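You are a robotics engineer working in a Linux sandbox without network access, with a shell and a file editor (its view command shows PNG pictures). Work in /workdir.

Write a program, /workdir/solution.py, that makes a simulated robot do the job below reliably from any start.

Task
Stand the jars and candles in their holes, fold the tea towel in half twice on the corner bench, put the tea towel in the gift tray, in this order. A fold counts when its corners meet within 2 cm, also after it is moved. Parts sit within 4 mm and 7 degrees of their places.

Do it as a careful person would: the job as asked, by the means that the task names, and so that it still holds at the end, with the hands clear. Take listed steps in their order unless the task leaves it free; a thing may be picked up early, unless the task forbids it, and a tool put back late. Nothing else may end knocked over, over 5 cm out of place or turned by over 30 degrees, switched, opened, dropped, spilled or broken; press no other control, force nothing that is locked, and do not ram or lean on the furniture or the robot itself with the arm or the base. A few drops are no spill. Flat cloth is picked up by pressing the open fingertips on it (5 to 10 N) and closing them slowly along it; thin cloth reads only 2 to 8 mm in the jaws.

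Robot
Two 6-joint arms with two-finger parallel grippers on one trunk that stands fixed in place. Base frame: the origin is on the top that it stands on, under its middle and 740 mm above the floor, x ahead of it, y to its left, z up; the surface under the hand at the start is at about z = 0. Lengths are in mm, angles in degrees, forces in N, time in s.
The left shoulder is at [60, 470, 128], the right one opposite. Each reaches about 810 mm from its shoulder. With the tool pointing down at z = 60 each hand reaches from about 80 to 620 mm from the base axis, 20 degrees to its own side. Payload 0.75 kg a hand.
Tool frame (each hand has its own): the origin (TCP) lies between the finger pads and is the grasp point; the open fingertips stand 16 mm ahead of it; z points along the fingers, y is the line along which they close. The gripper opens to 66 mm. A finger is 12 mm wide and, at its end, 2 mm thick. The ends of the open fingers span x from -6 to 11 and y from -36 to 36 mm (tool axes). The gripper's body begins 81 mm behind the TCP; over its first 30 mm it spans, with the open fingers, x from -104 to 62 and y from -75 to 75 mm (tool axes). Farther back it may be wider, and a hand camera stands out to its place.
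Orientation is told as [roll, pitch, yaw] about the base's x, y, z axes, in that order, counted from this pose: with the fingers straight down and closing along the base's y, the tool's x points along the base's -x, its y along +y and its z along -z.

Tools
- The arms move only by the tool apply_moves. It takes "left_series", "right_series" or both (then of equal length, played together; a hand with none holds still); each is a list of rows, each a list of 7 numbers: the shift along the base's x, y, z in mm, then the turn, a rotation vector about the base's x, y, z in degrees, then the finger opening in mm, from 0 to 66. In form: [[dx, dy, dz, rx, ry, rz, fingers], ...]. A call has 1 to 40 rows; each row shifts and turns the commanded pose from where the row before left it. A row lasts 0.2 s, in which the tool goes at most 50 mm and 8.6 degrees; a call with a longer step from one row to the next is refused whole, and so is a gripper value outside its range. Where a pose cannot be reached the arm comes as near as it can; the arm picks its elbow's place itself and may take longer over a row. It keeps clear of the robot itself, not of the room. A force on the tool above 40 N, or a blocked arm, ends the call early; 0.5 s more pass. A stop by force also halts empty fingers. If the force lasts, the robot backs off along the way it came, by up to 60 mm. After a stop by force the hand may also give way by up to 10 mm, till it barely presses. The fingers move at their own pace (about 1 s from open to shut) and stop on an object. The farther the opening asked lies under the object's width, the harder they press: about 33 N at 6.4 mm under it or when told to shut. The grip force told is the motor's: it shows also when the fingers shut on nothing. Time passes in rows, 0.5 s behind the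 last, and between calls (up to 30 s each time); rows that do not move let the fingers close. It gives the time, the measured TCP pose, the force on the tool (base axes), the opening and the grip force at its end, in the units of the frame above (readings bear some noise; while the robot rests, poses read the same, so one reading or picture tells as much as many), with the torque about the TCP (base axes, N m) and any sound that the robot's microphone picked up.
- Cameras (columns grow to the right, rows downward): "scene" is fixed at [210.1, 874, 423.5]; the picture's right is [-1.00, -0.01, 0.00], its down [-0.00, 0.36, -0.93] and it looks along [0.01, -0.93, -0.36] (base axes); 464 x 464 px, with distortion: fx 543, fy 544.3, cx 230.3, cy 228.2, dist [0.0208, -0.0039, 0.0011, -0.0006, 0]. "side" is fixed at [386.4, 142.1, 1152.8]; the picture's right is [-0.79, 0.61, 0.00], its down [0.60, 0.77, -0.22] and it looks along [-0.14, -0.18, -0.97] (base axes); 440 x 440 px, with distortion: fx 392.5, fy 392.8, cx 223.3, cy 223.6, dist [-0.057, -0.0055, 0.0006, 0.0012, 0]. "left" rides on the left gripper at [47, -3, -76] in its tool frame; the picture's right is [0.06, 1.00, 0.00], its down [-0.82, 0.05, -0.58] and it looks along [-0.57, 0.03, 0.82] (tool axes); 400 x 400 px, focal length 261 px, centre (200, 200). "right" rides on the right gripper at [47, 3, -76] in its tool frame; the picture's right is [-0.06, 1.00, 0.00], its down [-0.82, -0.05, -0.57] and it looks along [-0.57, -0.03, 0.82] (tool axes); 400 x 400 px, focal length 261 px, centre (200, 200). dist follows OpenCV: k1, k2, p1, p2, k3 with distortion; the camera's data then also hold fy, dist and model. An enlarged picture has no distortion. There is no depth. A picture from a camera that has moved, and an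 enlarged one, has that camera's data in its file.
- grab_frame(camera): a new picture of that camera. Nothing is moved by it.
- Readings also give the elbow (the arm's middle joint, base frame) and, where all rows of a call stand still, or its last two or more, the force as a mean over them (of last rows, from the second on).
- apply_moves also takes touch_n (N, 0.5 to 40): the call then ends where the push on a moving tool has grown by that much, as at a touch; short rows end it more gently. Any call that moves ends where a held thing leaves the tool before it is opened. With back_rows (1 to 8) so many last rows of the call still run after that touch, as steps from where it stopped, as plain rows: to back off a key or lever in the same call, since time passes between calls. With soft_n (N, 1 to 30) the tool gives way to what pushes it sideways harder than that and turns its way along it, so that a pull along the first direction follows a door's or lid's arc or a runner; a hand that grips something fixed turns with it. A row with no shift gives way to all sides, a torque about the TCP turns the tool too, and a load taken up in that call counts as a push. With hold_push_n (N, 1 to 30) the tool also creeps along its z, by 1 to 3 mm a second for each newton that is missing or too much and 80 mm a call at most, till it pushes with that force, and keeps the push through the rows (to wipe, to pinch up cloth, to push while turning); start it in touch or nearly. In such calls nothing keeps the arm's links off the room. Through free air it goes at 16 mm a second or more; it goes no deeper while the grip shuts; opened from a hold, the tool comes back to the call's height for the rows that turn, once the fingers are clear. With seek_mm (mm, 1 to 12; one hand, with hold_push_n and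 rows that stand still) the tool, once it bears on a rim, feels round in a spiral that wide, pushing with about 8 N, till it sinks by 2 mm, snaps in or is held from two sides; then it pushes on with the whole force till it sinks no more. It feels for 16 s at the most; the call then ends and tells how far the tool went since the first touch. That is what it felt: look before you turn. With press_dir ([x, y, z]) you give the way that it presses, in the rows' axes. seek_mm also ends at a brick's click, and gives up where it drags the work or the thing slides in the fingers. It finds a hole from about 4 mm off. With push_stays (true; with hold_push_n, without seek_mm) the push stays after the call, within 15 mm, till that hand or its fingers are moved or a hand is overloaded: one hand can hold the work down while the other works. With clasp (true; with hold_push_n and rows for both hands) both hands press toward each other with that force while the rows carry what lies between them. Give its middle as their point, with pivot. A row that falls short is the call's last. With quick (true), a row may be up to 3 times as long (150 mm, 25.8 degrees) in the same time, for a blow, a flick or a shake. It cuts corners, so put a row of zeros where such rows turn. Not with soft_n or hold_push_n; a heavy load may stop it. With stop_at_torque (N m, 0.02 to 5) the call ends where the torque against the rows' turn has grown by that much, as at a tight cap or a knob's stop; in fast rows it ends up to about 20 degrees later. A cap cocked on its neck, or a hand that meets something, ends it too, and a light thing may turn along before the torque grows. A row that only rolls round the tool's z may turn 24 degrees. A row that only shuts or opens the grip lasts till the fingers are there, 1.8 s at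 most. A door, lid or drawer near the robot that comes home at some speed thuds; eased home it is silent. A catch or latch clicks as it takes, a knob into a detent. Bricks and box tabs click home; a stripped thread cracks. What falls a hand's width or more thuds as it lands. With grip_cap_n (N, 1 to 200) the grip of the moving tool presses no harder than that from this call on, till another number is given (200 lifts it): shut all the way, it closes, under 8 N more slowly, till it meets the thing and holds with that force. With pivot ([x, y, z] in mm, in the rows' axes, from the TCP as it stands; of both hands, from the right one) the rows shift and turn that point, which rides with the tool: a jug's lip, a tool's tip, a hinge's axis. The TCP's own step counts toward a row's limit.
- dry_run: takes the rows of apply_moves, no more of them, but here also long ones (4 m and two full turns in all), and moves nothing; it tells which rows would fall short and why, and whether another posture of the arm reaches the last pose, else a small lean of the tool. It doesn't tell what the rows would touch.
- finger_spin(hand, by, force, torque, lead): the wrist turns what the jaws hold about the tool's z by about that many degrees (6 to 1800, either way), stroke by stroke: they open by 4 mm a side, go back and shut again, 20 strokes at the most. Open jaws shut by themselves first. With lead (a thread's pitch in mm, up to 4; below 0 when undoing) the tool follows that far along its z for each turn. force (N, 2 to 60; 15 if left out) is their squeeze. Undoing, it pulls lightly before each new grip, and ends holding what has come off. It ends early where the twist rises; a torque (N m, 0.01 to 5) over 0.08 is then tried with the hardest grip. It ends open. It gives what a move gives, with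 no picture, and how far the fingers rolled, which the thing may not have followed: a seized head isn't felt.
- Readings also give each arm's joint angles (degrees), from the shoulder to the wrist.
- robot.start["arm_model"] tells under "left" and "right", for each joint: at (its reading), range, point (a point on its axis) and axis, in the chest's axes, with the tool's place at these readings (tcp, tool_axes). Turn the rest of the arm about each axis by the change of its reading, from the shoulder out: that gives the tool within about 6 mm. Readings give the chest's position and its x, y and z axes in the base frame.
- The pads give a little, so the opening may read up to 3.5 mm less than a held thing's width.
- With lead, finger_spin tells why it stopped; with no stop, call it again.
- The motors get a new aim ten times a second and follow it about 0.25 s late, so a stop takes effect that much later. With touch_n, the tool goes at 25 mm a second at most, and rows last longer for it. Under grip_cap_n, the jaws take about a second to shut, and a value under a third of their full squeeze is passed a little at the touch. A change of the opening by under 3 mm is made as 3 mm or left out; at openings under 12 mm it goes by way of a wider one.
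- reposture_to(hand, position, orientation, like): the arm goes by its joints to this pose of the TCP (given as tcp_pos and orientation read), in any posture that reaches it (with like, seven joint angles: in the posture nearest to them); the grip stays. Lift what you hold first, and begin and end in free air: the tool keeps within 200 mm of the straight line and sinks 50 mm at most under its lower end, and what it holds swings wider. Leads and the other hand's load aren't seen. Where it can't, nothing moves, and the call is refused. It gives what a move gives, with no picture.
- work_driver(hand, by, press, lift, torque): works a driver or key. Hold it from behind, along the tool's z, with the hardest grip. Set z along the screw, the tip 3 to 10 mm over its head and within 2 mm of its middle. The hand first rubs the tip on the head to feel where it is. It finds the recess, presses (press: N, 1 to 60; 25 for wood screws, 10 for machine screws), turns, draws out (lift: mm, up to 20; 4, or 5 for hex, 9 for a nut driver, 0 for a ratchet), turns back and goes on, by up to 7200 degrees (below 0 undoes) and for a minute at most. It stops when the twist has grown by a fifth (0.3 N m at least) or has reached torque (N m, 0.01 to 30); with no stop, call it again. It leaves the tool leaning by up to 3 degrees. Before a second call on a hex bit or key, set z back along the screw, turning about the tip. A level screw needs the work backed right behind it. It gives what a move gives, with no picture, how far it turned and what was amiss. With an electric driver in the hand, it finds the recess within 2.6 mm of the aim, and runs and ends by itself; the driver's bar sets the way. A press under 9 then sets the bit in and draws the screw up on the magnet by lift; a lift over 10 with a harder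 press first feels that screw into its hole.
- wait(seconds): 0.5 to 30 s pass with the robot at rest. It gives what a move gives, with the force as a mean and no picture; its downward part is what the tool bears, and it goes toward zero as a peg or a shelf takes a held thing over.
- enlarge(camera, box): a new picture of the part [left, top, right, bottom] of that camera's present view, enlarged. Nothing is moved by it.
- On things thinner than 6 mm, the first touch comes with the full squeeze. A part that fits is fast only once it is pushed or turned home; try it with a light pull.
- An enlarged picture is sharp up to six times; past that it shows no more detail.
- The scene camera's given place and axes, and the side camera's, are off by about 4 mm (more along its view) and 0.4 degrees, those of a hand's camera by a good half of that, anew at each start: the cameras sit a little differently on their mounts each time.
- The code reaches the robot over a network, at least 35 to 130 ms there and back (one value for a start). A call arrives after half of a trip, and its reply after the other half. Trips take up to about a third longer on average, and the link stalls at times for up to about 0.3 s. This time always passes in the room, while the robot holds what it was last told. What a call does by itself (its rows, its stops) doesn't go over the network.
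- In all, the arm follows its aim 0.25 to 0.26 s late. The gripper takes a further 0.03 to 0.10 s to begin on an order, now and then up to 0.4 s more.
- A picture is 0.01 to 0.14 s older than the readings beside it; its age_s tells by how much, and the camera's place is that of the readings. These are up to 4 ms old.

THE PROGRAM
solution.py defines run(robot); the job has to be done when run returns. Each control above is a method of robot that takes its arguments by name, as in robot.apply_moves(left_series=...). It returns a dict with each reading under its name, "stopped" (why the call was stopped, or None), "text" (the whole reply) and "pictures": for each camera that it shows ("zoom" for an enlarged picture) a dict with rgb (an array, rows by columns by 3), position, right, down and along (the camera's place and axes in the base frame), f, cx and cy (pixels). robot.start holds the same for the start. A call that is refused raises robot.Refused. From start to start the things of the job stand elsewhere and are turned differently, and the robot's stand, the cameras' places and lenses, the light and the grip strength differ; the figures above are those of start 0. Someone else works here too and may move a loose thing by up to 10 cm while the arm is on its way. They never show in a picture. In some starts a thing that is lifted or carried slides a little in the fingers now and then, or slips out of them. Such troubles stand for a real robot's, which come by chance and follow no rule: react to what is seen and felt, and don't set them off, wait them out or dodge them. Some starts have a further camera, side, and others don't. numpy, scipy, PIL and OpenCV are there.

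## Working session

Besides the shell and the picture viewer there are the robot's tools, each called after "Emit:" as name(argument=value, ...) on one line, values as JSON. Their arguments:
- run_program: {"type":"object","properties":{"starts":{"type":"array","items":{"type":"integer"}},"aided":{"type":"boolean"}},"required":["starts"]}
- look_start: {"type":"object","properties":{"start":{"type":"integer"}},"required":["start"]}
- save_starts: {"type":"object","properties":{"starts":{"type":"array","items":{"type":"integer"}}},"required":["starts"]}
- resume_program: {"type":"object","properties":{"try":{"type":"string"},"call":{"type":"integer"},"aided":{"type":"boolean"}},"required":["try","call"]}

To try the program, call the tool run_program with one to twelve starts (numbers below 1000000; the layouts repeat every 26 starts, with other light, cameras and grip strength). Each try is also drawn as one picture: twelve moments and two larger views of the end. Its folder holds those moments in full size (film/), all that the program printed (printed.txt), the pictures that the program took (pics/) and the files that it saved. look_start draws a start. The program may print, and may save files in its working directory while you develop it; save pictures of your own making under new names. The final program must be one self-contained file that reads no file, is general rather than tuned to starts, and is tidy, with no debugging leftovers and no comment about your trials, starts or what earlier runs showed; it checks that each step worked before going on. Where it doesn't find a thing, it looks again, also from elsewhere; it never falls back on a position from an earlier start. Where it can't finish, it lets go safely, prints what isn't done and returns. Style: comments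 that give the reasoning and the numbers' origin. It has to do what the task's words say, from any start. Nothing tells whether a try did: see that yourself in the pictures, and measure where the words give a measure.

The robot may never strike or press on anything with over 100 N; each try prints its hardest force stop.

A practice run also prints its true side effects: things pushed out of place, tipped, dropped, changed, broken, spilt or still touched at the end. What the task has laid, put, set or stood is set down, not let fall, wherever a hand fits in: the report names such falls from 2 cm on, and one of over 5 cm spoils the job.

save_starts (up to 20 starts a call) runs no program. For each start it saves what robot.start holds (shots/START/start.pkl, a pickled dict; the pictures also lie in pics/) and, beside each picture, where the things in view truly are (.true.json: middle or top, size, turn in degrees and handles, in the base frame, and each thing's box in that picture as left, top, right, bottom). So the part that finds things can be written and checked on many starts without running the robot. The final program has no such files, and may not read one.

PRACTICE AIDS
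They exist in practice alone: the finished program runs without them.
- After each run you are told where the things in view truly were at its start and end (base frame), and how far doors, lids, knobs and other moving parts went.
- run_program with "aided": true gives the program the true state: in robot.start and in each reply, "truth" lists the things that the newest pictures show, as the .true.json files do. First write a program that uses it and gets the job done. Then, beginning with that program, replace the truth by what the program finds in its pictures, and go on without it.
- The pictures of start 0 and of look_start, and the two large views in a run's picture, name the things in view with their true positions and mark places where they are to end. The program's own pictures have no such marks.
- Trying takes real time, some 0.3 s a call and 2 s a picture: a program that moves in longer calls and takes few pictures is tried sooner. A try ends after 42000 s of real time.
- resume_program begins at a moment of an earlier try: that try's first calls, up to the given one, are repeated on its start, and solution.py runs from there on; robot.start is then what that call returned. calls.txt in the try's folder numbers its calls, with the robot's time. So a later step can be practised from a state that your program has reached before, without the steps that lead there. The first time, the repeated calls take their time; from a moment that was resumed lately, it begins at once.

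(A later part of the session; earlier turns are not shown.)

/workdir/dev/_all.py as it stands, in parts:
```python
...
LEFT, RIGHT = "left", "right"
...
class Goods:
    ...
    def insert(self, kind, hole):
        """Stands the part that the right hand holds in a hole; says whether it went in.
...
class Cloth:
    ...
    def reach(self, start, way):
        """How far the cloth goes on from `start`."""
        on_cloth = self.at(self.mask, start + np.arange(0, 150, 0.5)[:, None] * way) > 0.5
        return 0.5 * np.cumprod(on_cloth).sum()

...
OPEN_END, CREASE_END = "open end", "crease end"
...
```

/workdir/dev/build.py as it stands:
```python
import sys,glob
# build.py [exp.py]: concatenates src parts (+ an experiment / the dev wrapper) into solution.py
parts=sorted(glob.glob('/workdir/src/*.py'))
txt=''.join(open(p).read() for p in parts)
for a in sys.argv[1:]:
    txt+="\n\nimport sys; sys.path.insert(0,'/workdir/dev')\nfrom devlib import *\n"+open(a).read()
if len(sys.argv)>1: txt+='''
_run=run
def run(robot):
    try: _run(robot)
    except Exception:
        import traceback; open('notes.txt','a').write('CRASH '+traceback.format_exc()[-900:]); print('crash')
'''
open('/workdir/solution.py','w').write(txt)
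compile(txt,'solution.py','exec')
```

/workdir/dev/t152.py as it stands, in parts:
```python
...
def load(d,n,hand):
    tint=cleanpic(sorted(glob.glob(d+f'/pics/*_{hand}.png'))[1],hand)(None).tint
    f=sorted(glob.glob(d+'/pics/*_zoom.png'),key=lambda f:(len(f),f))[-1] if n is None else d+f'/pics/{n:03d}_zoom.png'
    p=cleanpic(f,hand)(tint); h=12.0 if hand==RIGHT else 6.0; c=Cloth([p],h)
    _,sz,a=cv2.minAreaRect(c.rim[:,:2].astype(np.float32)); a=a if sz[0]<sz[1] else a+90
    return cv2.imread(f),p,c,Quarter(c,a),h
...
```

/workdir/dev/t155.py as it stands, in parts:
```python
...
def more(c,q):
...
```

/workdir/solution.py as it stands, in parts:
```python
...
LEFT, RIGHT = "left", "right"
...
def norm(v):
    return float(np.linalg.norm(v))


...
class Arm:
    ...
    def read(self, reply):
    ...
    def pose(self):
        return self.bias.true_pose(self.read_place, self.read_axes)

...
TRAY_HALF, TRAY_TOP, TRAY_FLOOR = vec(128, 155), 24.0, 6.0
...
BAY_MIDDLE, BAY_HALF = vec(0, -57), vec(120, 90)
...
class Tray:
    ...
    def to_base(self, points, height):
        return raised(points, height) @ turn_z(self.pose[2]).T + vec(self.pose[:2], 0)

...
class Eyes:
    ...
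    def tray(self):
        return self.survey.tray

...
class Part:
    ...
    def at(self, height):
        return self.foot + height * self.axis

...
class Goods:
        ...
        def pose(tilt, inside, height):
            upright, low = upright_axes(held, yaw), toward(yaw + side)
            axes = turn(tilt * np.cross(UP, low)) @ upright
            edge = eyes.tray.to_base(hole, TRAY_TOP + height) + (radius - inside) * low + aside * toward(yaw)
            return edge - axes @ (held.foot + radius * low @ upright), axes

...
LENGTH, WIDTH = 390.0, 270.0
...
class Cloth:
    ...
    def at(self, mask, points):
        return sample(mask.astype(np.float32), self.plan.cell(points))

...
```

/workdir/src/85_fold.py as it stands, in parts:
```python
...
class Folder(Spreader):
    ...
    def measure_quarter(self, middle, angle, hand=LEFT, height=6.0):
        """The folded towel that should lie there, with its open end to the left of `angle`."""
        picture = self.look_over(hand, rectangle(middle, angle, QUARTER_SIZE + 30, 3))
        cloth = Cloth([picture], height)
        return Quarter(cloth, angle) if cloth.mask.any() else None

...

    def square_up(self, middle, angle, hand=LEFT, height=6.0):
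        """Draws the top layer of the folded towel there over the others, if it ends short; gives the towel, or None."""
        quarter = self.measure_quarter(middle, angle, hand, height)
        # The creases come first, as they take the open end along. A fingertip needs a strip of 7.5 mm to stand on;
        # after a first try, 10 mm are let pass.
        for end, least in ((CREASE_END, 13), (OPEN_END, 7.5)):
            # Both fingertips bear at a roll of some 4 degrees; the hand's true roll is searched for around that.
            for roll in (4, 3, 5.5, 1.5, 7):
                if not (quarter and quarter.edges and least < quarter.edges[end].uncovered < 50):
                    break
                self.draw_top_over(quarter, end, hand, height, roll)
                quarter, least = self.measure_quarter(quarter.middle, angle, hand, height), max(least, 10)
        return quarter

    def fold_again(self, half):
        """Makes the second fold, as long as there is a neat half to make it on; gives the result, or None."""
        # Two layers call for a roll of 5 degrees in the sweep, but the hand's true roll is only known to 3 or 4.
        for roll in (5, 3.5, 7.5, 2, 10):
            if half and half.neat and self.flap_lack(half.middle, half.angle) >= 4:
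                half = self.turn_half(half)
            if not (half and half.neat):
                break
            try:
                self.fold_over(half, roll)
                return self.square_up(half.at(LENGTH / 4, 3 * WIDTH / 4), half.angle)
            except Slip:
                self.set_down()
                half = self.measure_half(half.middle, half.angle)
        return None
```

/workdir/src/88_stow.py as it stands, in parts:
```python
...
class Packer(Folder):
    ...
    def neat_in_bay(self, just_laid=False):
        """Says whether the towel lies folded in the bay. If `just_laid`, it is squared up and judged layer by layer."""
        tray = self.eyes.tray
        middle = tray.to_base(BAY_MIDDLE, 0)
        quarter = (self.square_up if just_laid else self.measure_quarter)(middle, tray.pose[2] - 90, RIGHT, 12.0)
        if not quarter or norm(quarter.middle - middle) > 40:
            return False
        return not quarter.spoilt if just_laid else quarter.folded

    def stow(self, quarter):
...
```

View /workdir/viz/a.png

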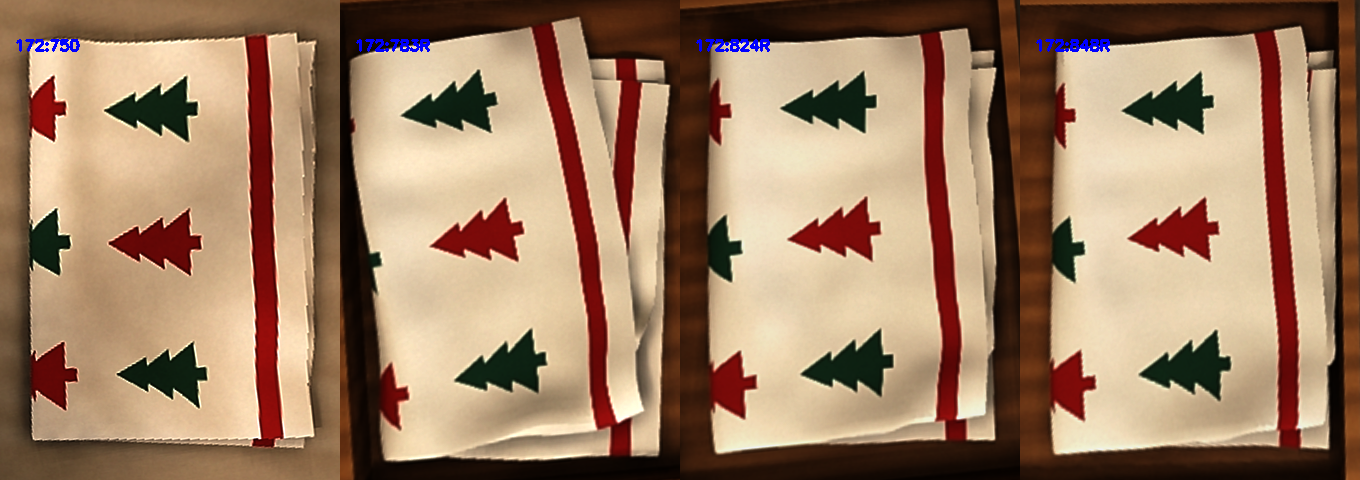

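View /workdir/viz/b.png

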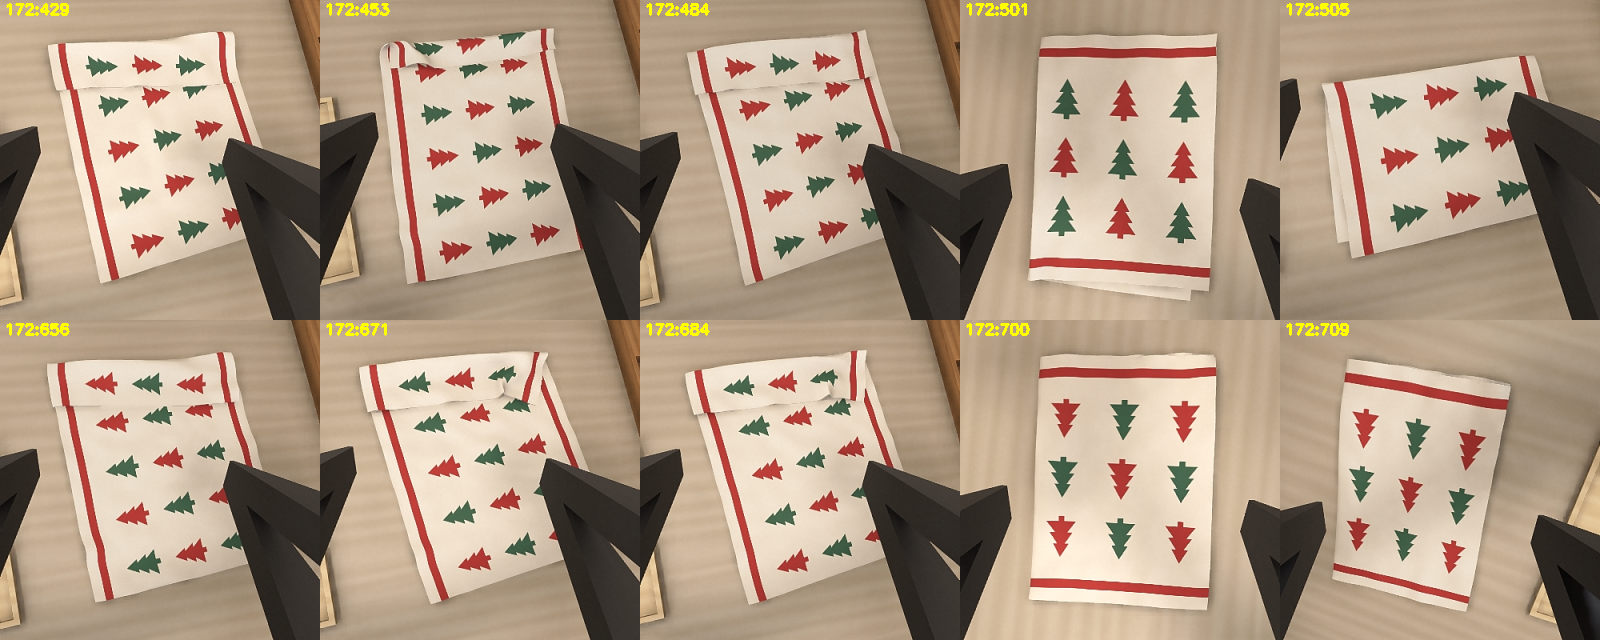

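```bash
cd /workdir; cat > dev/t157.py <<'E'
# landing picture and last squared picture of clean runs
import sys,os; sys.path.insert(0,'/workdir/dev')
from t155 import *
def lead(c,q):
    e=q.edges[OPEN_END]
    if e.uncovered<5: return np.nan
    return c.reach(e.stripe+8*e.out,e.along)-max(c.reach(e.place+by*e.out,e.along) for by in (e.uncovered-2,))
for d in sorted(sum((glob.glob(f'/workdir/runs/{r}_start*') for r in sys.argv[1:]),[])):
    zs=sorted(int(os.path.basename(f)[:-9]) for f in glob.glob(d+'/pics/*_zoom.png')); s=d[-12:]
    zs=[n for n in zs if n>300 and n+1 not in zs and n-1 not in zs]
    gaps=[i for i in range(1,len(zs)) if zs[i]-zs[i-1]>=30]
    for n in (zs[gaps[-1]],zs[-2]):
        im,p,c,q,h=load(d,n,RIGHT); m=more(c,q)
        s+=' | %4d unc %4.1f w %3.0f len %3.0f scaled %3.0f under %4.1f lead %4.1f'%(n,q.edges[OPEN_END].uncovered,q.width,q.length,q.length*65/m[2],m[1],lead(c,q))
    print(s,flush=True)
E
(python3 dev/t157.py 163 167 168 > /tmp/a.txt &  python3 dev/t157.py 169 170 171 > /tmp/b.txt; wait); cat /tmp/a.txt /tmp/b.txt
```

```text
163_start110 |  650 unc  7.4 w 138 len 204 scaled 206 under  3.5 lead 10.0 |  650 unc  7.4 w 138 len 204 scaled 206 under  3.5 lead 10.0
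163_start111 |  555 unc  7.9 w 146 len 214 scaled 214 under  7.0 lead 15.0 |  555 unc  7.9 w 146 len 214 scaled 214 under  7.0 lead 15.0
163_start112 |  485 unc  8.9 w 141 len 203 scaled 204 under  6.0 lead  3.0 |  485 unc  8.9 w 141 len 203 scaled 204 under  6.0 lead  3.0
163_start114 |  571 unc 13.9 w 140 len 200 scaled 203 under  3.0 lead 12.0 |  581 unc  6.4 w 141 len 199 scaled 203 under  2.5 lead  7.5
163_start115 |  603 unc 11.9 w 147 len 203 scaled 202 under  5.0 lead 10.0 |  603 unc 11.9 w 147 len 203 scaled 202 under  5.0 lead 10.0
163_start116 |  605 unc  6.9 w 141 len 208 scaled 205 under  9.5 lead  5.5 |  605 unc  6.9 w 141 len 208 scaled 205 under  9.5 lead  5.5
163_start117 |  783 unc  5.4 w 142 len 205 scaled 202 under  6.5 lead  4.0 |  783 unc  5.4 w 142 len 205 scaled 202 under  6.5 lead  4.0
163_start118 |  486 unc  7.9 w 137 len 202 scaled 205 under  6.5 lead  4.5 |  486 unc  7.9 w 137 len 202 scaled 205 under  6.5 lead  4.5
163_start119 |  516 unc  6.4 w 147 len 209 scaled 207 under  4.0 lead 15.5 |  516 unc  6.4 w 147 len 209 scaled 207 under  4.0 lead 15.5
163_start120 |  567 unc  8.4 w 146 len 208 scaled 203 under  7.0 lead  6.0 |  567 unc  8.4 w 146 len 208 scaled 203 under  7.0 lead  6.0
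167_start131 |  750 unc  7.9 w 142 len 214 scaled 211 under 15.5 lead 11.0 |  750 unc  7.9 w 142 len 214 scaled 211 under 15.5 lead 11.0
167_start132 |  584 unc 15.9 w 146 len 206 scaled 204 under  4.0 lead  8.5 |  594 unc  4.9 w 144 len 203 scaled 202 under  1.5 lead  nan
167_start133 |  609 unc  9.4 w 142 len 211 scaled 206 under 11.0 lead  5.5 |  619 unc  8.9 w 142 len 206 scaled 202 under  9.0 lead  5.5
167_start134 |  958 unc 10.9 w 142 len 206 scaled 208 under 13.0 lead 10.0 |  968 unc  5.9 w 142 len 203 scaled 206 under 10.5 lead  4.0
167_start135 |  583 unc 13.4 w 142 len 209 scaled 205 under  7.5 lead  5.5 |  593 unc  1.4 w 142 len 205 scaled 204 under  4.5 lead  nan
167_start136 |  476 unc 13.9 w 141 len 202 scaled 203 under  1.5 lead  6.0 |  486 unc  8.4 w 140 len 201 scaled 204 under -0.5 lead 10.0
167_start137 |  562 unc 10.4 w 140 len 205 scaled 205 under  6.5 lead  6.5 |  573 unc  6.4 w 142 len 205 scaled 206 under  5.0 lead  7.5
167_start138 |  485 unc  6.9 w 139 len 202 scaled 204 under  5.5 lead  4.5 |  485 unc  6.9 w 139 len 202 scaled 204 under  5.5 lead  4.5
167_start139 |  542 unc  8.4 w 140 len 202 scaled 205 under  3.0 lead  2.5 |  542 unc  8.4 w 140 len 202 scaled 205 under  3.0 lead  2.5
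167_start140 |  545 unc  4.4 w 142 len 203 scaled 202 under  4.0 lead  nan |  545 unc  4.4 w 142 len 203 scaled 202 under  4.0 lead  nan
168_start141 |  546 unc  9.4 w 145 len 204 scaled 206 under 10.0 lead  2.0 |  546 unc  9.4 w 145 len 204 scaled 206 under 10.0 lead  2.0
168_start142 |  600 unc  7.4 w 138 len 204 scaled 206 under  9.0 lead  7.0 |  600 unc  7.4 w 138 len 204 scaled 206 under  9.0 lead  7.0
168_start143 |  548 unc  9.4 w 139 len 207 scaled 207 under  7.0 lead  6.0 |  559 unc  0.9 w 139 len 204 scaled 204 under  3.0 lead  nan
168_start144 |  546 unc 14.4 w 139 len 207 scaled 208 under  8.5 lead  9.5 |  556 unc  7.9 w 138 len 202 scaled 207 under  5.0 lead  5.0
168_start145 |  524 unc  6.4 w 147 len 211 scaled 206 under  7.0 lead  6.0 |  524 unc  6.4 w 147 len 211 scaled 206 under  7.0 lead  6.0
168_start146 |  553 unc 11.4 w 141 len 206 scaled 205 under  6.5 lead 11.0 |  564 unc  0.9 w 141 len 202 scaled 203 under  3.0 lead  nan
168_start147 |  621 unc  8.4 w 139 len 205 scaled 207 under  6.5 lead  7.5 |  621 unc  8.4 w 139 len 205 scaled 207 under  6.5 lead  7.5
168_start148 |  481 unc  8.4 w 139 len 209 scaled 207 under  8.5 lead 10.0 |  481 unc  8.4 w 139 len 209 scaled 207 under  8.5 lead 10.0
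168_start149 |  509 unc  6.9 w 140 len 202 scaled 205 under  9.0 lead  9.0 |  509 unc  6.9 w 140 len 202 scaled 205 under  9.0 lead  9.0
168_start150 |  515 unc  5.4 w 143 len 205 scaled 208 under 11.0 lead  6.5 |  515 unc  5.4 w 143 len 205 scaled 208 under 11.0 lead  6.5
169_start151 |  506 unc 12.4 w 143 len 210 scaled 205 under  4.0 lead  9.0 |  516 unc  2.9 w 143 len 205 scaled 203 under  3.5 lead  nan
169_start152 |  649 unc  6.9 w 144 len 210 scaled 213 under  9.5 lead  6.5 |  649 unc  6.9 w 144 len 210 scaled 213 under  9.5 lead  6.5
169_start153 |  538 unc 15.4 w 142 len 208 scaled 208 under  9.5 lead 10.5 |  548 unc  5.4 w 140 len 203 scaled 208 under  5.5 lead 14.5
169_start154 |  544 unc 12.9 w 138 len 209 scaled 212 under 10.0 lead 10.5 |  555 unc  6.9 w 138 len 204 scaled 210 under  5.5 lead  6.5
169_start155 |  558 unc 15.9 w 145 len 207 scaled 205 under  7.5 lead  6.0 |  579 unc  6.9 w 145 len 201 scaled 201 under  3.0 lead  4.5
169_start156 |  491 unc  9.4 w 142 len 200 scaled 205 under  2.5 lead  8.0 |  501 unc  3.4 w 142 len 198 scaled 204 under -0.5 lead  nan
169_start157 |  579 unc 20.4 w 147 len 204 scaled 197 under -3.0 lead  6.5 |  589 unc  9.9 w 143 len 200 scaled 197 under -5.5 lead  3.0
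169_start158 |  932 unc  8.4 w 139 len 205 scaled 210 under 11.0 lead  4.5 |  943 unc -0.1 w 139 len 200 scaled 208 under  6.5 lead  nan
169_start159 |  607 unc 27.4 w 150 len 203 scaled 188 under -9.5 lead  3.0 |  628 unc  8.9 w 147 len 200 scaled 192 under -10.5 lead  0.5
169_start160 |  882 unc  7.9 w 144 len 199 scaled 197 under -0.5 lead  1.5 |  893 unc  4.9 w 144 len 199 scaled 199 under  0.0 lead  nan
170_start161 |  647 unc  9.4 w 143 len 207 scaled 204 under  8.5 lead  4.0 |  657 unc  1.9 w 141 len 205 scaled 205 under  5.0 lead  nan
170_start162 |  523 unc 10.9 w 137 len 204 scaled 211 under  8.5 lead  5.5 |  534 unc  8.9 w 136 len 198 scaled 206 under  4.5 lead  3.5
170_start163 |  484 unc  7.9 w 139 len 205 scaled 206 under  6.5 lead  7.0 |  495 unc  3.4 w 141 len 201 scaled 204 under  4.5 lead  nan
170_start166 |  852 unc  9.4 w 143 len 202 scaled 204 under  3.5 lead  4.0 |  862 unc  5.9 w 142 len 199 scaled 202 under  3.0 lead  2.5
170_start173 |  489 unc 12.9 w 141 len 207 scaled 211 under 11.0 lead  7.0 |  499 unc  8.4 w 142 len 202 scaled 209 under  7.0 lead  5.0
170_start174 |  841 unc 24.9 w 151 len 218 scaled 218 under 20.5 lead 16.0 |  851 unc  8.4 w 144 len 209 scaled 211 under 13.0 lead 11.0
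170_start177 |  475 unc  8.4 w 143 len 208 scaled 206 under  8.0 lead  6.5 |  485 unc  5.4 w 145 len 204 scaled 203 under  4.5 lead  5.0
170_start183 |  552 unc  8.4 w 138 len 206 scaled 207 under  6.5 lead  4.5 |  562 unc  3.9 w 140 len 204 scaled 205 under  5.5 lead  nan
170_start184 |  575 unc 10.9 w 144 len 203 scaled 201 under  1.0 lead  6.0 |  595 unc  2.4 w 143 len 201 scaled 204 under  1.5 lead  nan
170_start185 |  638 unc  6.4 w 144 len 209 scaled 207 under 10.0 lead  6.5 |  638 unc  6.4 w 144 len 209 scaled 207 under 10.0 lead  6.5
171_start164 |  493 unc  9.9 w 143 len 203 scaled 200 under  3.5 lead  3.0 |  503 unc  7.9 w 144 len 200 scaled 200 under  2.5 lead  3.0
171_start165 | 1143 unc 10.4 w 141 len 203 scaled 208 under  7.0 lead  8.5 | 1153 unc  5.9 w 142 len 201 scaled 207 under  5.5 lead  7.0
171_start167 |  569 unc 19.4 w 149 len 215 scaled 215 under 18.0 lead 14.0 |  579 unc  6.4 w 143 len 207 scaled 211 under 11.5 lead  7.5
171_start168 | 1932 unc  6.4 w 143 len 207 scaled 207 under  9.0 lead -0.5 | 1932 unc  6.4 w 143 len 207 scaled 207 under  9.0 lead -0.5
171_start169 |  565 unc  6.9 w 143 len 206 scaled 205 under  7.5 lead  6.5 |  565 unc  6.9 w 143 len 206 scaled 205 under  7.5 lead  6.5
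171_start170 |  611 unc  6.9 w 138 len 201 scaled 205 under  5.0 lead  6.5 |  611 unc  6.9 w 138 len 201 scaled 205 under  5.0 lead  6.5
171_start171 |  646 unc  8.9 w 145 len 215 scaled 208 under  6.0 lead  5.5 |  656 unc  6.4 w 145 len 212 scaled 207 under  4.5 lead  4.0
171_start172 |  783 unc 35.9 w 158 len 220 scaled 215 under 22.5 lead 19.5 |  824 unc  9.4 w 145 len 212 scaled 210 under 10.0 lead 11.0
171_start175 |  517 unc 11.9 w 140 len 208 scaled 209 under 10.5 lead  5.5 |  527 unc  0.4 w 139 len 203 scaled 205 under  6.5 lead  nan
171_start176 |  512 unc  7.4 w 139 len 204 scaled 205 under  6.0 lead  5.5 |  512 unc  7.4 w 139 len 204 scaled 205 under  6.0 lead  5.5
```

```bash
cd /workdir; python3 - <<'E'
def sub(f,a,b):
    s=open(f).read(); assert s.count(a)==1,(f,a); open(f,'w').write(s.replace(a,b))
f='src/85_fold.py'
sub(f,'''    def square_up(self, middle, angle, hand=LEFT, height=6.0):
        """Draws the top layer of the folded towel there over the others, if it ends short; gives the towel, or None."""
        quarter = self.measure_quarter(middle, angle, hand, height)
''','''    def square_up(self, quarter, hand=LEFT, height=6.0):
        """Draws the top layer of the folded towel over the others, if it ends short; gives the towel, or None."""
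''')
sub(f,'''                quarter, least = self.measure_quarter(quarter.middle, angle, hand, height), max(least, 10)''',
'''                quarter, least = self.measure_quarter(quarter.middle, quarter.angle, hand, height), max(least, 10)''')
sub(f,'''return self.square_up(half.at(LENGTH / 4, 3 * WIDTH / 4), half.angle)''','''return self.square_up(self.measure_quarter(half.at(LENGTH / 4, 3 * WIDTH / 4), half.angle))''')
f='src/88_stow.py'
sub(f,'''        middle = tray.to_base(BAY_MIDDLE, 0)
        quarter = (self.square_up if just_laid else self.measure_quarter)(middle, tray.pose[2] - 90, RIGHT, 12.0)
        if not quarter or norm(quarter.middle - middle) > 40:
            return False
        return not quarter.spoilt if just_laid else quarter.folded
''','''        middle, height = tray.to_base(BAY_MIDDLE, 0), TRAY_FLOOR + 6
        quarter = self.measure_quarter(middle, tray.pose[2] - 90, RIGHT, height)
        if just_laid:
            # Layers that have fanned out on the way stay shifted lengthwise, however the top one is drawn.
            quarter = quarter and quarter.neat and self.square_up(quarter, RIGHT, height)
        if not quarter or norm(quarter.middle - middle) > 40:
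            return False
        return not quarter.spoilt if just_laid else quarter.folded
''')
E
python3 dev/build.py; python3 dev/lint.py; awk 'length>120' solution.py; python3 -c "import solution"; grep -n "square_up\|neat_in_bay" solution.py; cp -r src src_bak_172
```

```text
unused ['__init__']
unused local in_hand {'self'}
unused local shifts_seen {'self'}
3002:    def square_up(self, quarter, hand=LEFT, height=6.0):
3025:                return self.square_up(self.measure_quarter(half.at(LENGTH / 4, 3 * WIDTH / 4), half.angle))
3166:    def neat_in_bay(self, just_laid=False):
3173:            quarter = quarter and quarter.neat and self.square_up(quarter, RIGHT, height)
3189:                return self.neat_in_bay(just_laid=True)
3240:        if not self.towel.neat_in_bay():
```

Emit:
run_program(starts=[178,179,180,181,182,186,187,188,189,190])

```text
start 178: the program ran to its end; ended at 3197 s after 1639 calls; force stops 0; side effects: none; picture: runs/172_start178/film.png
truly, at the start (base frame, mm): gift tray middle [336.0, -287.0, 12.0], turned 164.0 degrees; jam jar middle [262.0, 286.0, 33.0], turned -81.0 degrees; jam jar middle [335.0, 298.0, 33.0], turned -81.0 degrees; jam jar middle [408.0, 310.0, 33.0], turned -81.0 degrees; beeswax candle middle [377.0, 229.0, 41.0], turned -38.0 degrees; beeswax candle middle [313.0, 234.0, 41.0], turned -169.0 degrees; beeswax candle middle [419.0, 243.0, 41.0], turned -81.0 degrees; tea towel middle [373.0, 5.0, 21.0], its own corners [[387.0, 120.0, 2.0], [318.0, -9.0, 1.0], [394.0, -110.0, 1.0], [404.0, 79.0, 1.0]], 24% lying open; corner bench top [300.0, -22.0, 0.0], turned -90.0 degrees; gift tray top [351.0, -232.0, 6.0], turned 164.0 degrees; plywood goods board middle [340.0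, 267.0, 5.0], turned -81.0 degrees; green t-shirt middle [379.0, 510.0, 35.0], its own corners (two of the hem, then the upper outer ends) [[281.0, 488.0, 2.0], [371.0, 475.0, 1.0], [450.0, 439.0, 1.0], [344.0, 608.0, 1.0]], the middle of its top edge [476.0, 549.0, 8.0], 22% lying open
truly, at the end (base frame, mm): gift tray middle [349.0, -296.0, 12.0], turned 165.0 degrees; jam jar middle [390.0, -433.0, 33.0], turned 160.0 degrees; jam jar middle [245.0, -396.0, 33.0], turned -147.0 degrees; jam jar middle [318.0, -414.0, 33.0], turned -124.0 degrees; beeswax candle middle [333.0, -357.0, 41.0], turned -142.0 degrees; beeswax candle middle [406.0, -376.0, 41.0], turned 123.0 degrees; beeswax candle middle [260.0, -338.0, 41.0], turned -147.0 degrees; tea towel middle [366.0, -236.0, 10.0], its own corners [[425.0, -330.0, 7.0], [426.0, -332.0, 15.0], [427.0, -334.0, 18.0], [435.0, -327.0, 15.0]], 27% lying open; corner bench top [300.0, -22.0, 0.0], turned -90.0 degrees; gift tray top [363.0, -241.0, 6.0], turned 165.0 degrees; plywood goods board middle [340.0, 267.0, 5.0], turned -81.0 degrees; green t-shirt middle [379.0, 510.0, 35.0], its own corners (two of the hem, then the upper outer ends) [[281.0, 488.0, 2.0], [371.0, 475.0, 1.0], [450.0, 439.0, 1.0], [344.0, 608.0, 1.0]], the middle of its top edge [476.0, 549.0, 8.0], 22% lying open

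start 179: the program ran to its end; ended at 904 s after 497 calls; force stops 0; side effects: none; picture: runs/172_start179/film.png
truly, at the start (base frame, mm): gift tray middle [331.0, -347.0, 12.0], turned 115.0 degrees; jam jar middle [310.0, 311.0, 33.0], turned -95.0 degrees; jam jar middle [383.0, 305.0, 33.0], turned -95.0 degrees; jam jar middle [457.0, 299.0, 33.0], turned -95.0 degrees; beeswax candle middle [414.0, 224.0, 41.0], turned 171.0 degrees; beeswax candle middle [323.0, 251.0, 41.0], turned 5.0 degrees; beeswax candle middle [509.0, 352.0, 35.0], turned -148.0 degrees; tea towel middle [448.0, -4.0, 21.0], its own corners [[470.0, 111.0, 2.0], [389.0, -17.0, 2.0], [438.0, -114.0, 1.0], [508.0, 51.0, 1.0]], 21% lying open; corner bench top [350.0, -72.0, 0.0], turned -90.0 degrees; gift tray top [383.0, -323.0, 6.0], turned 115.0 degrees; plywood goods board middle [380.0, 273.0, 5.0], turned -95.0 degrees; green t-shirt middle [429.0, 460.0, 35.0], its own corners (two of the hem, then the upper outer ends) [[331.0, 438.0, 2.0], [421.0, 425.0, 1.0], [500.0, 389.0, 1.0], [394.0, 558.0, 1.0]], the middle of its top edge [526.0, 499.0, 8.0], 22% lying open
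truly, at the end (base frame, mm): gift tray middle [337.0, -365.0, 12.0], turned 114.0 degrees; jam jar middle [257.0, -483.0, 33.0], turned 152.0 degrees; jam jar middle [195.0, -346.0, 33.0], turned -151.0 degrees; jam jar middle [226.0, -415.0, 33.0], turned 110.0 degrees; beeswax candle middle [281.0, -390.0, 41.0], turned 64.0 degrees; beeswax candle middle [312.0, -459.0, 41.0], turned -106.0 degrees; beeswax candle middle [250.0, -322.0, 41.0], turned 97.0 degrees; tea towel middle [385.0, -332.0, 12.0], its own corners [[348.0, -436.0, 7.0], [346.0, -439.0, 10.0], [342.0, -435.0, 13.0], [347.0, -435.0, 14.0]], 25% lying open; corner bench top [350.0, -72.0, 0.0], turned -90.0 degrees; gift tray top [389.0, -341.0, 6.0], turned 114.0 degrees; plywood goods board middle [380.0, 273.0, 5.0], turned -95.0 degrees; green t-shirt middle [429.0, 460.0, 35.0], its own corners (two of the hem, then the upper outer ends) [[331.0, 438.0, 2.0], [421.0, 425.0, 1.0], [500.0, 389.0, 1.0], [394.0, 558.0, 1.0]], the middle of its top edge [526.0, 499.0, 8.0], 22% lying open

start 180: the program ran to its end; ended at 1681 s after 870 calls; force stops 0; side effects: none; picture: runs/172_start180/film.png
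truly, at the start (base frame, mm): gift tray middle [326.0, -204.0, 12.0], turned -122.0 degrees; jam jar middle [256.0, 344.0, 33.0], turned -90.0 degrees; jam jar middle [366.0, 283.0, 33.0], turned 84.0 degrees; jam jar middle [318.0, 339.0, 33.0], turned 87.0 degrees; beeswax candle middle [253.0, 258.0, 41.0], turned -178.0 degrees; beeswax candle middle [465.0, 238.0, 35.0], turned -145.0 degrees; beeswax candle middle [296.0, 281.0, 41.0], turned -100.0 degrees; tea towel middle [357.0, 26.0, 22.0], its own corners [[370.0, 144.0, 2.0], [300.0, 11.0, 1.0], [355.0, -52.0, 1.0], [417.0, 96.0, 1.0]], 22% lying open; corner bench top [300.0, -22.0, 0.0], turned -90.0 degrees; gift tray top [277.0, -174.0, 6.0], turned -122.0 degrees; plywood goods board middle [330.0, 312.0, 5.0], turned -90.0 degrees; green t-shirt middle [378.0, 510.0, 35.0], its own corners (two of the hem, then the upper outer ends) [[281.0, 489.0, 2.0], [371.0, 475.0, 1.0], [450.0, 439.0, 1.0], [344.0, 608.0, 1.0]], the middle of its top edge [476.0, 549.0, 8.0], 22% lying open
truly, at the end (base frame, mm): gift tray middle [322.0, -194.0, 12.0], turned -125.0 degrees; jam jar middle [422.0, -265.0, 33.0], turned 159.0 degrees; jam jar middle [465.0, -204.0, 33.0], turned -55.0 degrees; jam jar middle [378.0, -326.0, 33.0], turned 22.0 degrees; beeswax candle middle [373.0, -230.0, 41.0], turned 17.0 degrees; beeswax candle middle [416.0, -169.0, 41.0], turned 87.0 degrees; beeswax candle middle [329.0, -291.0, 41.0], turned 152.0 degrees; tea towel middle [274.0, -160.0, 10.0], its own corners [[167.0, -191.0, 8.0], [166.0, -194.0, 9.0], [168.0, -201.0, 15.0], [168.0, -206.0, 14.0]], 27% lying open; corner bench top [300.0, -22.0, 0.0], turned -90.0 degrees; gift tray top [276.0, -161.0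, 6.0], turned -125.0 degrees; plywood goods board middle [330.0, 312.0, 5.0], turned -90.0 degrees; green t-shirt middle [378.0, 510.0, 35.0], its own corners (two of the hem, then the upper outer ends) [[281.0, 489.0, 2.0], [371.0, 475.0, 1.0], [450.0, 439.0, 1.0], [344.0, 608.0, 1.0]], the middle of its top edge [476.0, 549.0, 8.0], 22% lying open

start 181: the program ran to its end; ended at 937 s after 555 calls; force stops 0; side effects: none; picture: runs/172_start181/film.png
truly, at the start (base frame, mm): gift tray middle [347.0, -204.0, 12.0], turned -15.0 degrees; jam jar middle [317.0, 364.0, 33.0], turned -83.0 degrees; jam jar middle [390.0, 373.0, 33.0], turned -83.0 degrees; jam jar middle [464.0, 381.0, 33.0], turned -83.0 degrees; beeswax candle middle [438.0, 331.0, 41.0], turned -74.0 degrees; beeswax candle middle [398.0, 305.0, 41.0], turned -83.0 degrees; beeswax candle middle [482.0, 330.0, 41.0], turned -29.0 degrees; tea towel middle [472.0, 8.0, 22.0], its own corners [[505.0, 116.0, 2.0], [416.0, 3.0, 2.0], [432.0, -110.0, 24.0], [556.0, 55.0, 2.0]], 22% lying open; corner bench top [350.0, 28.0, 0.0], turned -90.0 degrees; gift tray top [332.0, -259.0, 6.0], turned -15.0 degrees; plywood goods board middle [394.0, 341.0, 5.0], turned -83.0 degrees; green t-shirt middle [428.0, 560.0, 35.0], its own corners (two of the hem, then the upper outer ends) [[331.0, 539.0, 2.0], [421.0, 525.0, 1.0], [500.0, 489.0, 1.0], [394.0, 658.0, 1.0]], the middle of its top edge [526.0, 599.0, 8.0], 22% lying open
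truly, at the end (base frame, mm): gift tray middle [343.0, -209.0, 12.0], turned -18.0 degrees; jam jar middle [309.0, -70.0, 33.0], turned 177.0 degrees; jam jar middle [380.0, -93.0, 33.0], turned -173.0 degrees; jam jar middle [451.0, -116.0, 33.0], turned 161.0 degrees; beeswax candle middle [362.0, -150.0, 41.0], turned -163.0 degrees; beeswax candle middle [291.0, -127.0, 41.0], turned 158.0 degrees; beeswax candle middle [434.0, -173.0, 41.0], turned -119.0 degrees; tea towel middle [318.0, -260.0, 10.0], its own corners [[381.0, -354.0, 7.0], [384.0, -353.0, 9.0], [385.0, -353.0, 12.0], [390.0, -348.0, 12.0]], 27% lying open; corner bench top [350.0, 28.0, 0.0], turned -90.0 degrees; gift tray top [325.0, -263.0, 6.0], turned -18.0 degrees; plywood goods board middle [394.0, 341.0, 5.0], turned -83.0 degrees; green t-shirt middle [428.0, 560.0, 35.0], its own corners (two of the hem, then the upper outer ends) [[331.0, 539.0, 2.0], [421.0, 525.0, 1.0], [500.0, 489.0, 1.0], [394.0, 658.0, 1.0]], the middle of its top edge [526.0, 599.0, 8.0], 22% lying open

start 182: the program ran to its end; ended at 737 s after 458 calls; force stops 0; side effects: none; picture: runs/172_start182/film.png
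truly, at the start (base frame, mm): gift tray middle [329.0, -428.0, 12.0], turned -6.0 degrees; jam jar middle [237.0, 359.0, 33.0], turned 2.0 degrees; jam jar middle [353.0, 343.0, 33.0], turned -19.0 degrees; jam jar middle [413.0, 343.0, 33.0], turned -90.0 degrees; beeswax candle middle [256.0, 276.0, 41.0], turned -90.0 degrees; beeswax candle middle [314.0, 279.0, 41.0], turned 149.0 degrees; beeswax candle middle [393.0, 272.0, 41.0], turned -135.0 degrees; tea towel middle [373.0, 5.0, 21.0], its own corners [[387.0, 121.0, 2.0], [318.0, -9.0, 1.0], [394.0, -110.0, 1.0], [404.0, 79.0, 1.0]], 24% lying open; corner bench top [300.0, -22.0, 0.0], turned -90.0 degrees; gift tray top [323.0, -484.0, 6.0], turned -6.0 degrees; plywood goods board middle [330.0, 312.0, 5.0], turned -90.0 degrees
truly, at the end (base frame, mm): gift tray middle [340.0, -433.0, 12.0], turned -6.0 degrees; jam jar middle [428.0, -319.0, 33.0], turned -78.0 degrees; jam jar middle [279.0, -303.0, 33.0], turned -98.0 degrees; jam jar middle [354.0, -311.0, 33.0], turned -176.0 degrees; beeswax candle middle [273.0, -363.0, 41.0], turned 175.0 degrees; beeswax candle middle [347.0, -371.0, 41.0], turned 62.0 degrees; beeswax candle middle [422.0, -379.0, 41.0], turned 104.0 degrees; tea towel middle [316.0, -483.0, 11.0], its own corners [[393.0, -562.0, 7.0], [396.0, -565.0, 10.0], [392.0, -566.0, 13.0], [395.0, -562.0, 13.0]], 25% lying open; corner bench top [300.0, -22.0, 0.0], turned -90.0 degrees; gift tray top [334.0, -489.0, 6.0], turned -6.0 degrees; plywood goods board middle [329.0, 312.0, 5.0], turned -90.0 degrees; green t-shirt middle [378.0, 510.0, 35.0], its own corners (two of the hem, then the upper outer ends) [[281.0, 489.0, 2.0], [371.0, 475.0, 1.0], [450.0, 439.0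, 1.0], [344.0, 608.0, 1.0]], the middle of its top edge [476.0, 549.0, 8.0], 22% lying open

start 186: the program ran to its end; ended at 891 s after 514 calls; force stops 0; side effects: none; picture: runs/172_start186/film.png
truly, at the start (base frame, mm): gift tray middle [346.0, -276.0, 12.0], turned -30.0 degrees; jam jar middle [306.0, 314.0, 33.0], turned -88.0 degrees; jam jar middle [380.0, 317.0, 33.0], turned -88.0 degrees; jam jar middle [470.0, 308.0, 33.0], turned 18.0 degrees; beeswax candle middle [325.0, 258.0, 41.0], turned -3.0 degrees; beeswax candle middle [382.0, 249.0, 41.0], turned -88.0 degrees; beeswax candle middle [386.0, 195.0, 35.0], turned 107.0 degrees; tea towel middle [403.0, -7.0, 23.0], its own corners [[418.0, 100.0, 2.0], [356.0, -30.0, 1.0], [433.0, -119.0, 1.0], [487.0, 58.0, 1.0]], 24% lying open; corner bench top [350.0, -72.0, 0.0], turned -90.0 degrees; gift tray top [317.0, -325.0, 6.0], turned -30.0 degrees; plywood goods board middle [381.0, 285.0, 5.0], turned -88.0 degrees; green t-shirt middle [429.0, 460.0, 35.0], its own corners (two of the hem, then the upper outer ends) [[331.0, 438.0, 2.0], [421.0, 425.0, 1.0], [500.0, 389.0, 1.0], [394.0, 558.0, 1.0]], the middle of its top edge [526.0, 499.0, 8.0], 22% lying open
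truly, at the end (base frame, mm): gift tray middle [344.0, -278.0, 12.0], turned -34.0 degrees; jam jar middle [413.0, -178.0, 33.0], turned 149.0 degrees; jam jar middle [475.0, -220.0, 33.0], turned -132.0 degrees; jam jar middle [351.0, -135.0, 33.0], turned -85.0 degrees; beeswax candle middle [317.0, -184.0, 41.0], turned -98.0 degrees; beeswax candle middle [379.0, -227.0, 41.0], turned -171.0 degrees; beeswax candle middle [441.0, -269.0, 41.0], turned -4.0 degrees; tea towel middle [303.0, -326.0, 10.0], its own corners [[280.0, -221.0, 7.0], [280.0, -218.0, 9.0], [271.0, -214.0, 11.0], [261.0, -216.0, 11.0]], 27% lying open; corner bench top [350.0, -72.0, 0.0], turned -90.0 degrees; gift tray top [312.0, -325.0, 6.0], turned -34.0 degrees; plywood goods board middle [381.0, 285.0, 5.0], turned -88.0 degrees; green t-shirt middle [429.0, 460.0, 35.0], its own corners (two of the hem, then the upper outer ends) [[331.0, 438.0, 2.0], [421.0, 425.0, 1.0], [500.0, 389.0, 1.0], [394.0, 558.0, 1.0]], the middle of its top edge [526.0, 499.0, 8.0], 22% lying open

start 187: the program ran to its end; ended at 967 s after 557 calls; force stops 0; side effects: none; picture: runs/172_start187/film.png
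truly, at the start (base frame, mm): gift tray middle [332.0, -246.0, 12.0], turned 50.0 degrees; jam jar middle [248.0, 337.0, 33.0], turned -123.0 degrees; jam jar middle [350.0, 320.0, 33.0], turned 88.0 degrees; jam jar middle [422.0, 322.0, 33.0], turned -49.0 degrees; beeswax candle middle [256.0, 276.0, 41.0], turned -90.0 degrees; beeswax candle middle [337.0, 268.0, 41.0], turned 77.0 degrees; beeswax candle middle [423.0, 258.0, 41.0], turned 64.0 degrees; tea towel middle [371.0, -17.0, 23.0], its own corners [[382.0, 89.0, 2.0], [315.0, -38.0, 1.0], [377.0, -139.0, 25.0], [457.0, 47.0, 1.0]], 22% lying open; corner bench top [300.0, -22.0, 0.0], turned -90.0 degrees; gift tray top [376.0, -283.0, 6.0], turned 50.0 degrees; plywood goods board middle [330.0, 312.0, 5.0], turned -90.0 degrees; green t-shirt middle [379.0, 510.0, 35.0], its own corners (two of the hem, then the upper outer ends) [[281.0, 488.0, 2.0], [371.0, 475.0, 1.0], [450.0, 439.0, 1.0], [344.0, 608.0, 1.0]], the middle of its top edge [476.0, 549.0, 8.0], 22% lying open
truly, at the end (base frame, mm): gift tray middle [320.0, -262.0, 12.0], turned 50.0 degrees; jam jar middle [179.0, -242.0, 33.0], turned 155.0 degrees; jam jar middle [275.0, -127.0, 33.0], turned 43.0 degrees; jam jar middle [227.0, -184.0, 33.0], turned -134.0 degrees; beeswax candle middle [225.0, -280.0, 41.0], turned 158.0 degrees; beeswax candle middle [321.0, -165.0, 41.0], turned -57.0 degrees; beeswax candle middle [273.0, -223.0, 41.0], turned -68.0 degrees; tea towel middle [371.0, -301.0, 10.0], its own corners [[267.0, -329.0, 7.0], [264.0, -334.0, 9.0], [261.0, -330.0, 11.0], [266.0, -346.0, 8.0]], 27% lying open; corner bench top [300.0, -22.0, 0.0], turned -90.0 degrees; gift tray top [364.0, -299.0, 6.0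], turned 50.0 degrees; plywood goods board middle [330.0, 312.0, 5.0], turned -90.0 degrees; green t-shirt middle [379.0, 510.0, 35.0], its own corners (two of the hem, then the upper outer ends) [[281.0, 488.0, 2.0], [371.0, 475.0, 1.0], [450.0, 439.0, 1.0], [344.0, 608.0, 1.0]], the middle of its top edge [476.0, 549.0, 8.0], 22% lying open

start 188: the program ran to its end; ended at 802 s after 484 calls; force stops 0; side effects: none; picture: runs/172_start188/film.png
truly, at the start (base frame, mm): gift tray middle [379.0, -396.0, 12.0], turned -59.0 degrees; jam jar middle [305.0, 254.0, 33.0], turned 93.0 degrees; jam jar middle [442.0, 213.0, 33.0], turned 79.0 degrees; jam jar middle [467.0, 306.0, 33.0], turned -73.0 degrees; beeswax candle middle [336.0, 207.0, 41.0], turned -10.0 degrees; beeswax candle middle [387.0, 246.0, 41.0], turned 18.0 degrees; beeswax candle middle [513.0, 203.0, 35.0], turned -1.0 degrees; tea towel middle [399.0, -33.0, 23.0], its own corners [[426.0, 79.0, 2.0], [349.0, -48.0, 1.0], [391.0, -160.0, 1.0], [483.0, 32.0, 1.0]], 22% lying open; corner bench top [350.0, -72.0, 0.0], turned -90.0 degrees; gift tray top [331.0, -425.0, 6.0], turned -59.0 degrees; plywood goods board middle [380.0, 262.0, 5.0], turned -90.0 degrees; green t-shirt middle [428.0, 460.0, 35.0], its own corners (two of the hem, then the upper outer ends) [[331.0, 439.0, 2.0], [421.0, 425.0, 1.0], [500.0, 389.0, 1.0], [394.0, 558.0, 1.0]], the middle of its top edge [526.0, 499.0, 8.0], 22% lying open
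truly, at the end (base frame, mm): gift tray middle [399.0, -381.0, 12.0], turned -58.0 degrees; jam jar middle [464.0, -253.0, 33.0], turned 10.0 degrees; jam jar middle [543.0, -381.0, 33.0], turned -67.0 degrees; jam jar middle [503.0, -317.0, 33.0], turned 132.0 degrees; beeswax candle middle [452.0, -348.0, 41.0], turned -137.0 degrees; beeswax candle middle [492.0, -412.0, 41.0], turned -98.0 degrees; beeswax candle middle [413.0, -285.0, 41.0], turned -96.0 degrees; tea towel middle [350.0, -416.0, 10.0], its own corners [[336.0, -528.0, 7.0], [339.0, -530.0, 10.0], [328.0, -526.0, 13.0], [336.0, -528.0, 13.0]], 26% lying open; corner bench top [350.0, -72.0, 0.0], turned -90.0 degrees; gift tray top [351.0, -411.0, 6.0], turned -58.0 degrees; plywood goods board middle [380.0, 262.0, 5.0], turned -90.0 degrees; green t-shirt middle [428.0, 460.0, 35.0], its own corners (two of the hem, then the upper outer ends) [[331.0, 439.0, 2.0], [421.0, 425.0, 1.0], [500.0, 389.0, 1.0], [394.0, 558.0, 1.0]], the middle of its top edge [526.0, 499.0, 8.0], 22% lying open

start 189: the program ran to its end; ended at 912 s after 522 calls; force stops 0; side effects: none; picture: runs/172_start189/film.png
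truly, at the start (base frame, mm): gift tray middle [410.0, -368.0, 12.0], turned -85.0 degrees; jam jar middle [321.0, 388.0, 33.0], turned -86.0 degrees; jam jar middle [395.0, 393.0, 33.0], turned -86.0 degrees; jam jar middle [456.0, 390.0, 33.0], turned 130.0 degrees; beeswax candle middle [326.0, 320.0, 41.0], turned -86.0 degrees; beeswax candle middle [392.0, 311.0, 41.0], turned -76.0 degrees; beeswax candle middle [473.0, 330.0, 41.0], turned -86.0 degrees; tea towel middle [447.0, 113.0, 21.0], its own corners [[483.0, 220.0, 1.0], [398.0, 104.0, 1.0], [431.0, -8.0, 1.0], [537.0, 188.0, 2.0]], 19% lying open; corner bench top [350.0, 28.0, 0.0], turned -90.0 degrees; gift tray top [353.0, -373.0, 6.0], turned -85.0 degrees; plywood goods board middle [397.0, 361.0, 5.0], turned -86.0 degrees; green t-shirt middle [428.0, 560.0, 35.0], its own corners (two of the hem, then the upper outer ends) [[331.0, 539.0, 2.0], [421.0, 525.0, 1.0], [500.0, 489.0, 1.0], [394.0, 658.0, 1.0]], the middle of its top edge [526.0, 599.0, 8.0], 22% lying open
truly, at the end (base frame, mm): gift tray middle [411.0, -366.0, 12.0], turned -85.0 degrees; jam jar middle [532.0, -355.0, 33.0], turned 146.0 degrees; jam jar middle [526.0, -281.0, 33.0], turned 39.0 degrees; jam jar middle [539.0, -430.0, 33.0], turned -17.0 degrees; beeswax candle middle [479.0, -436.0, 41.0], turned 166.0 degrees; beeswax candle middle [472.0, -361.0, 41.0], turned 169.0 degrees; beeswax candle middle [466.0, -286.0, 41.0], turned 157.0 degrees; tea towel middle [354.0, -370.0, 10.0], its own corners [[289.0, -463.0, 7.0], [291.0, -464.0, 8.0], [288.0, -461.0, 11.0], [296.0, -468.0, 12.0]], 27% lying open; corner bench top [350.0, 28.0, 0.0], turned -90.0 degrees; gift tray top [354.0, -371.0,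 6.0], turned -85.0 degrees; plywood goods board middle [397.0, 361.0, 5.0], turned -86.0 degrees; green t-shirt middle [428.0, 560.0, 35.0], its own corners (two of the hem, then the upper outer ends) [[331.0, 539.0, 2.0], [421.0, 525.0, 1.0], [500.0, 489.0, 1.0], [394.0, 658.0, 1.0]], the middle of its top edge [526.0, 599.0, 8.0], 22% lying open

start 190: the program ran to its end; ended at 767 s after 454 calls; force stops 0; side effects: none; picture: runs/172_start190/film.png
truly, at the start (base frame, mm): gift tray middle [347.0, -312.0, 12.0], turned -115.0 degrees; jam jar middle [333.0, 283.0, 33.0], turned 133.0 degrees; jam jar middle [399.0, 300.0, 33.0], turned 72.0 degrees; jam jar middle [453.0, 287.0, 33.0], turned -94.0 degrees; beeswax candle middle [323.0, 224.0, 41.0], turned 0.0 degrees; beeswax candle middle [389.0, 210.0, 41.0], turned -2.0 degrees; beeswax candle middle [473.0, 210.0, 41.0], turned 144.0 degrees; tea towel middle [447.0, -21.0, 21.0], its own corners [[468.0, 96.0, 1.0], [390.0, -26.0, 1.0], [425.0, -152.0, 1.0], [524.0, 48.0, 1.0]], 25% lying open; corner bench top [350.0, -72.0, 0.0], turned -90.0 degrees; gift tray top [295.0, -288.0, 6.0], turned -115.0 degrees; plywood goods board middle [377.0, 259.0, 5.0], turned -94.0 degrees; green t-shirt middle [428.0, 460.0, 35.0], its own corners (two of the hem, then the upper outer ends) [[331.0, 439.0, 2.0], [421.0, 425.0, 1.0], [500.0, 389.0, 1.0], [394.0, 558.0, 1.0]], the middle of its top edge [526.0, 499.0, 8.0], 22% lying open
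truly, at the end (base frame, mm): gift tray middle [343.0, -322.0, 12.0], turned -116.0 degrees; jam jar middle [420.0, -442.0, 33.0], turned 59.0 degrees; jam jar middle [453.0, -375.0, 33.0], turned -53.0 degrees; jam jar middle [485.0, -308.0, 33.0], turned 130.0 degrees; beeswax candle middle [366.0, -416.0, 41.0], turned -112.0 degrees; beeswax candle middle [431.0, -282.0, 41.0], turned -88.0 degrees; beeswax candle middle [398.0, -349.0, 41.0], turned 25.0 degrees; tea towel middle [290.0, -300.0, 10.0], its own corners [[189.0, -349.0, 7.0], [190.0, -355.0, 9.0], [187.0, -344.0, 11.0], [191.0, -355.0, 11.0]], 26% lying open; corner bench top [350.0, -72.0, 0.0], turned -90.0 degrees; gift tray top [291.0, -297.0, 6.0], turned -116.0 degrees; plywood goods board middle [377.0, 259.0, 5.0], turned -94.0 degrees; green t-shirt middle [428.0, 460.0, 35.0], its own corners (two of the hem, then the upper outer ends) [[331.0, 439.0, 2.0], [421.0, 425.0, 1.0], [500.0, 389.0, 1.0], [394.0, 558.0, 1.0]], the middle of its top edge [526.0, 499.0, 8.0], 22% lying open
```

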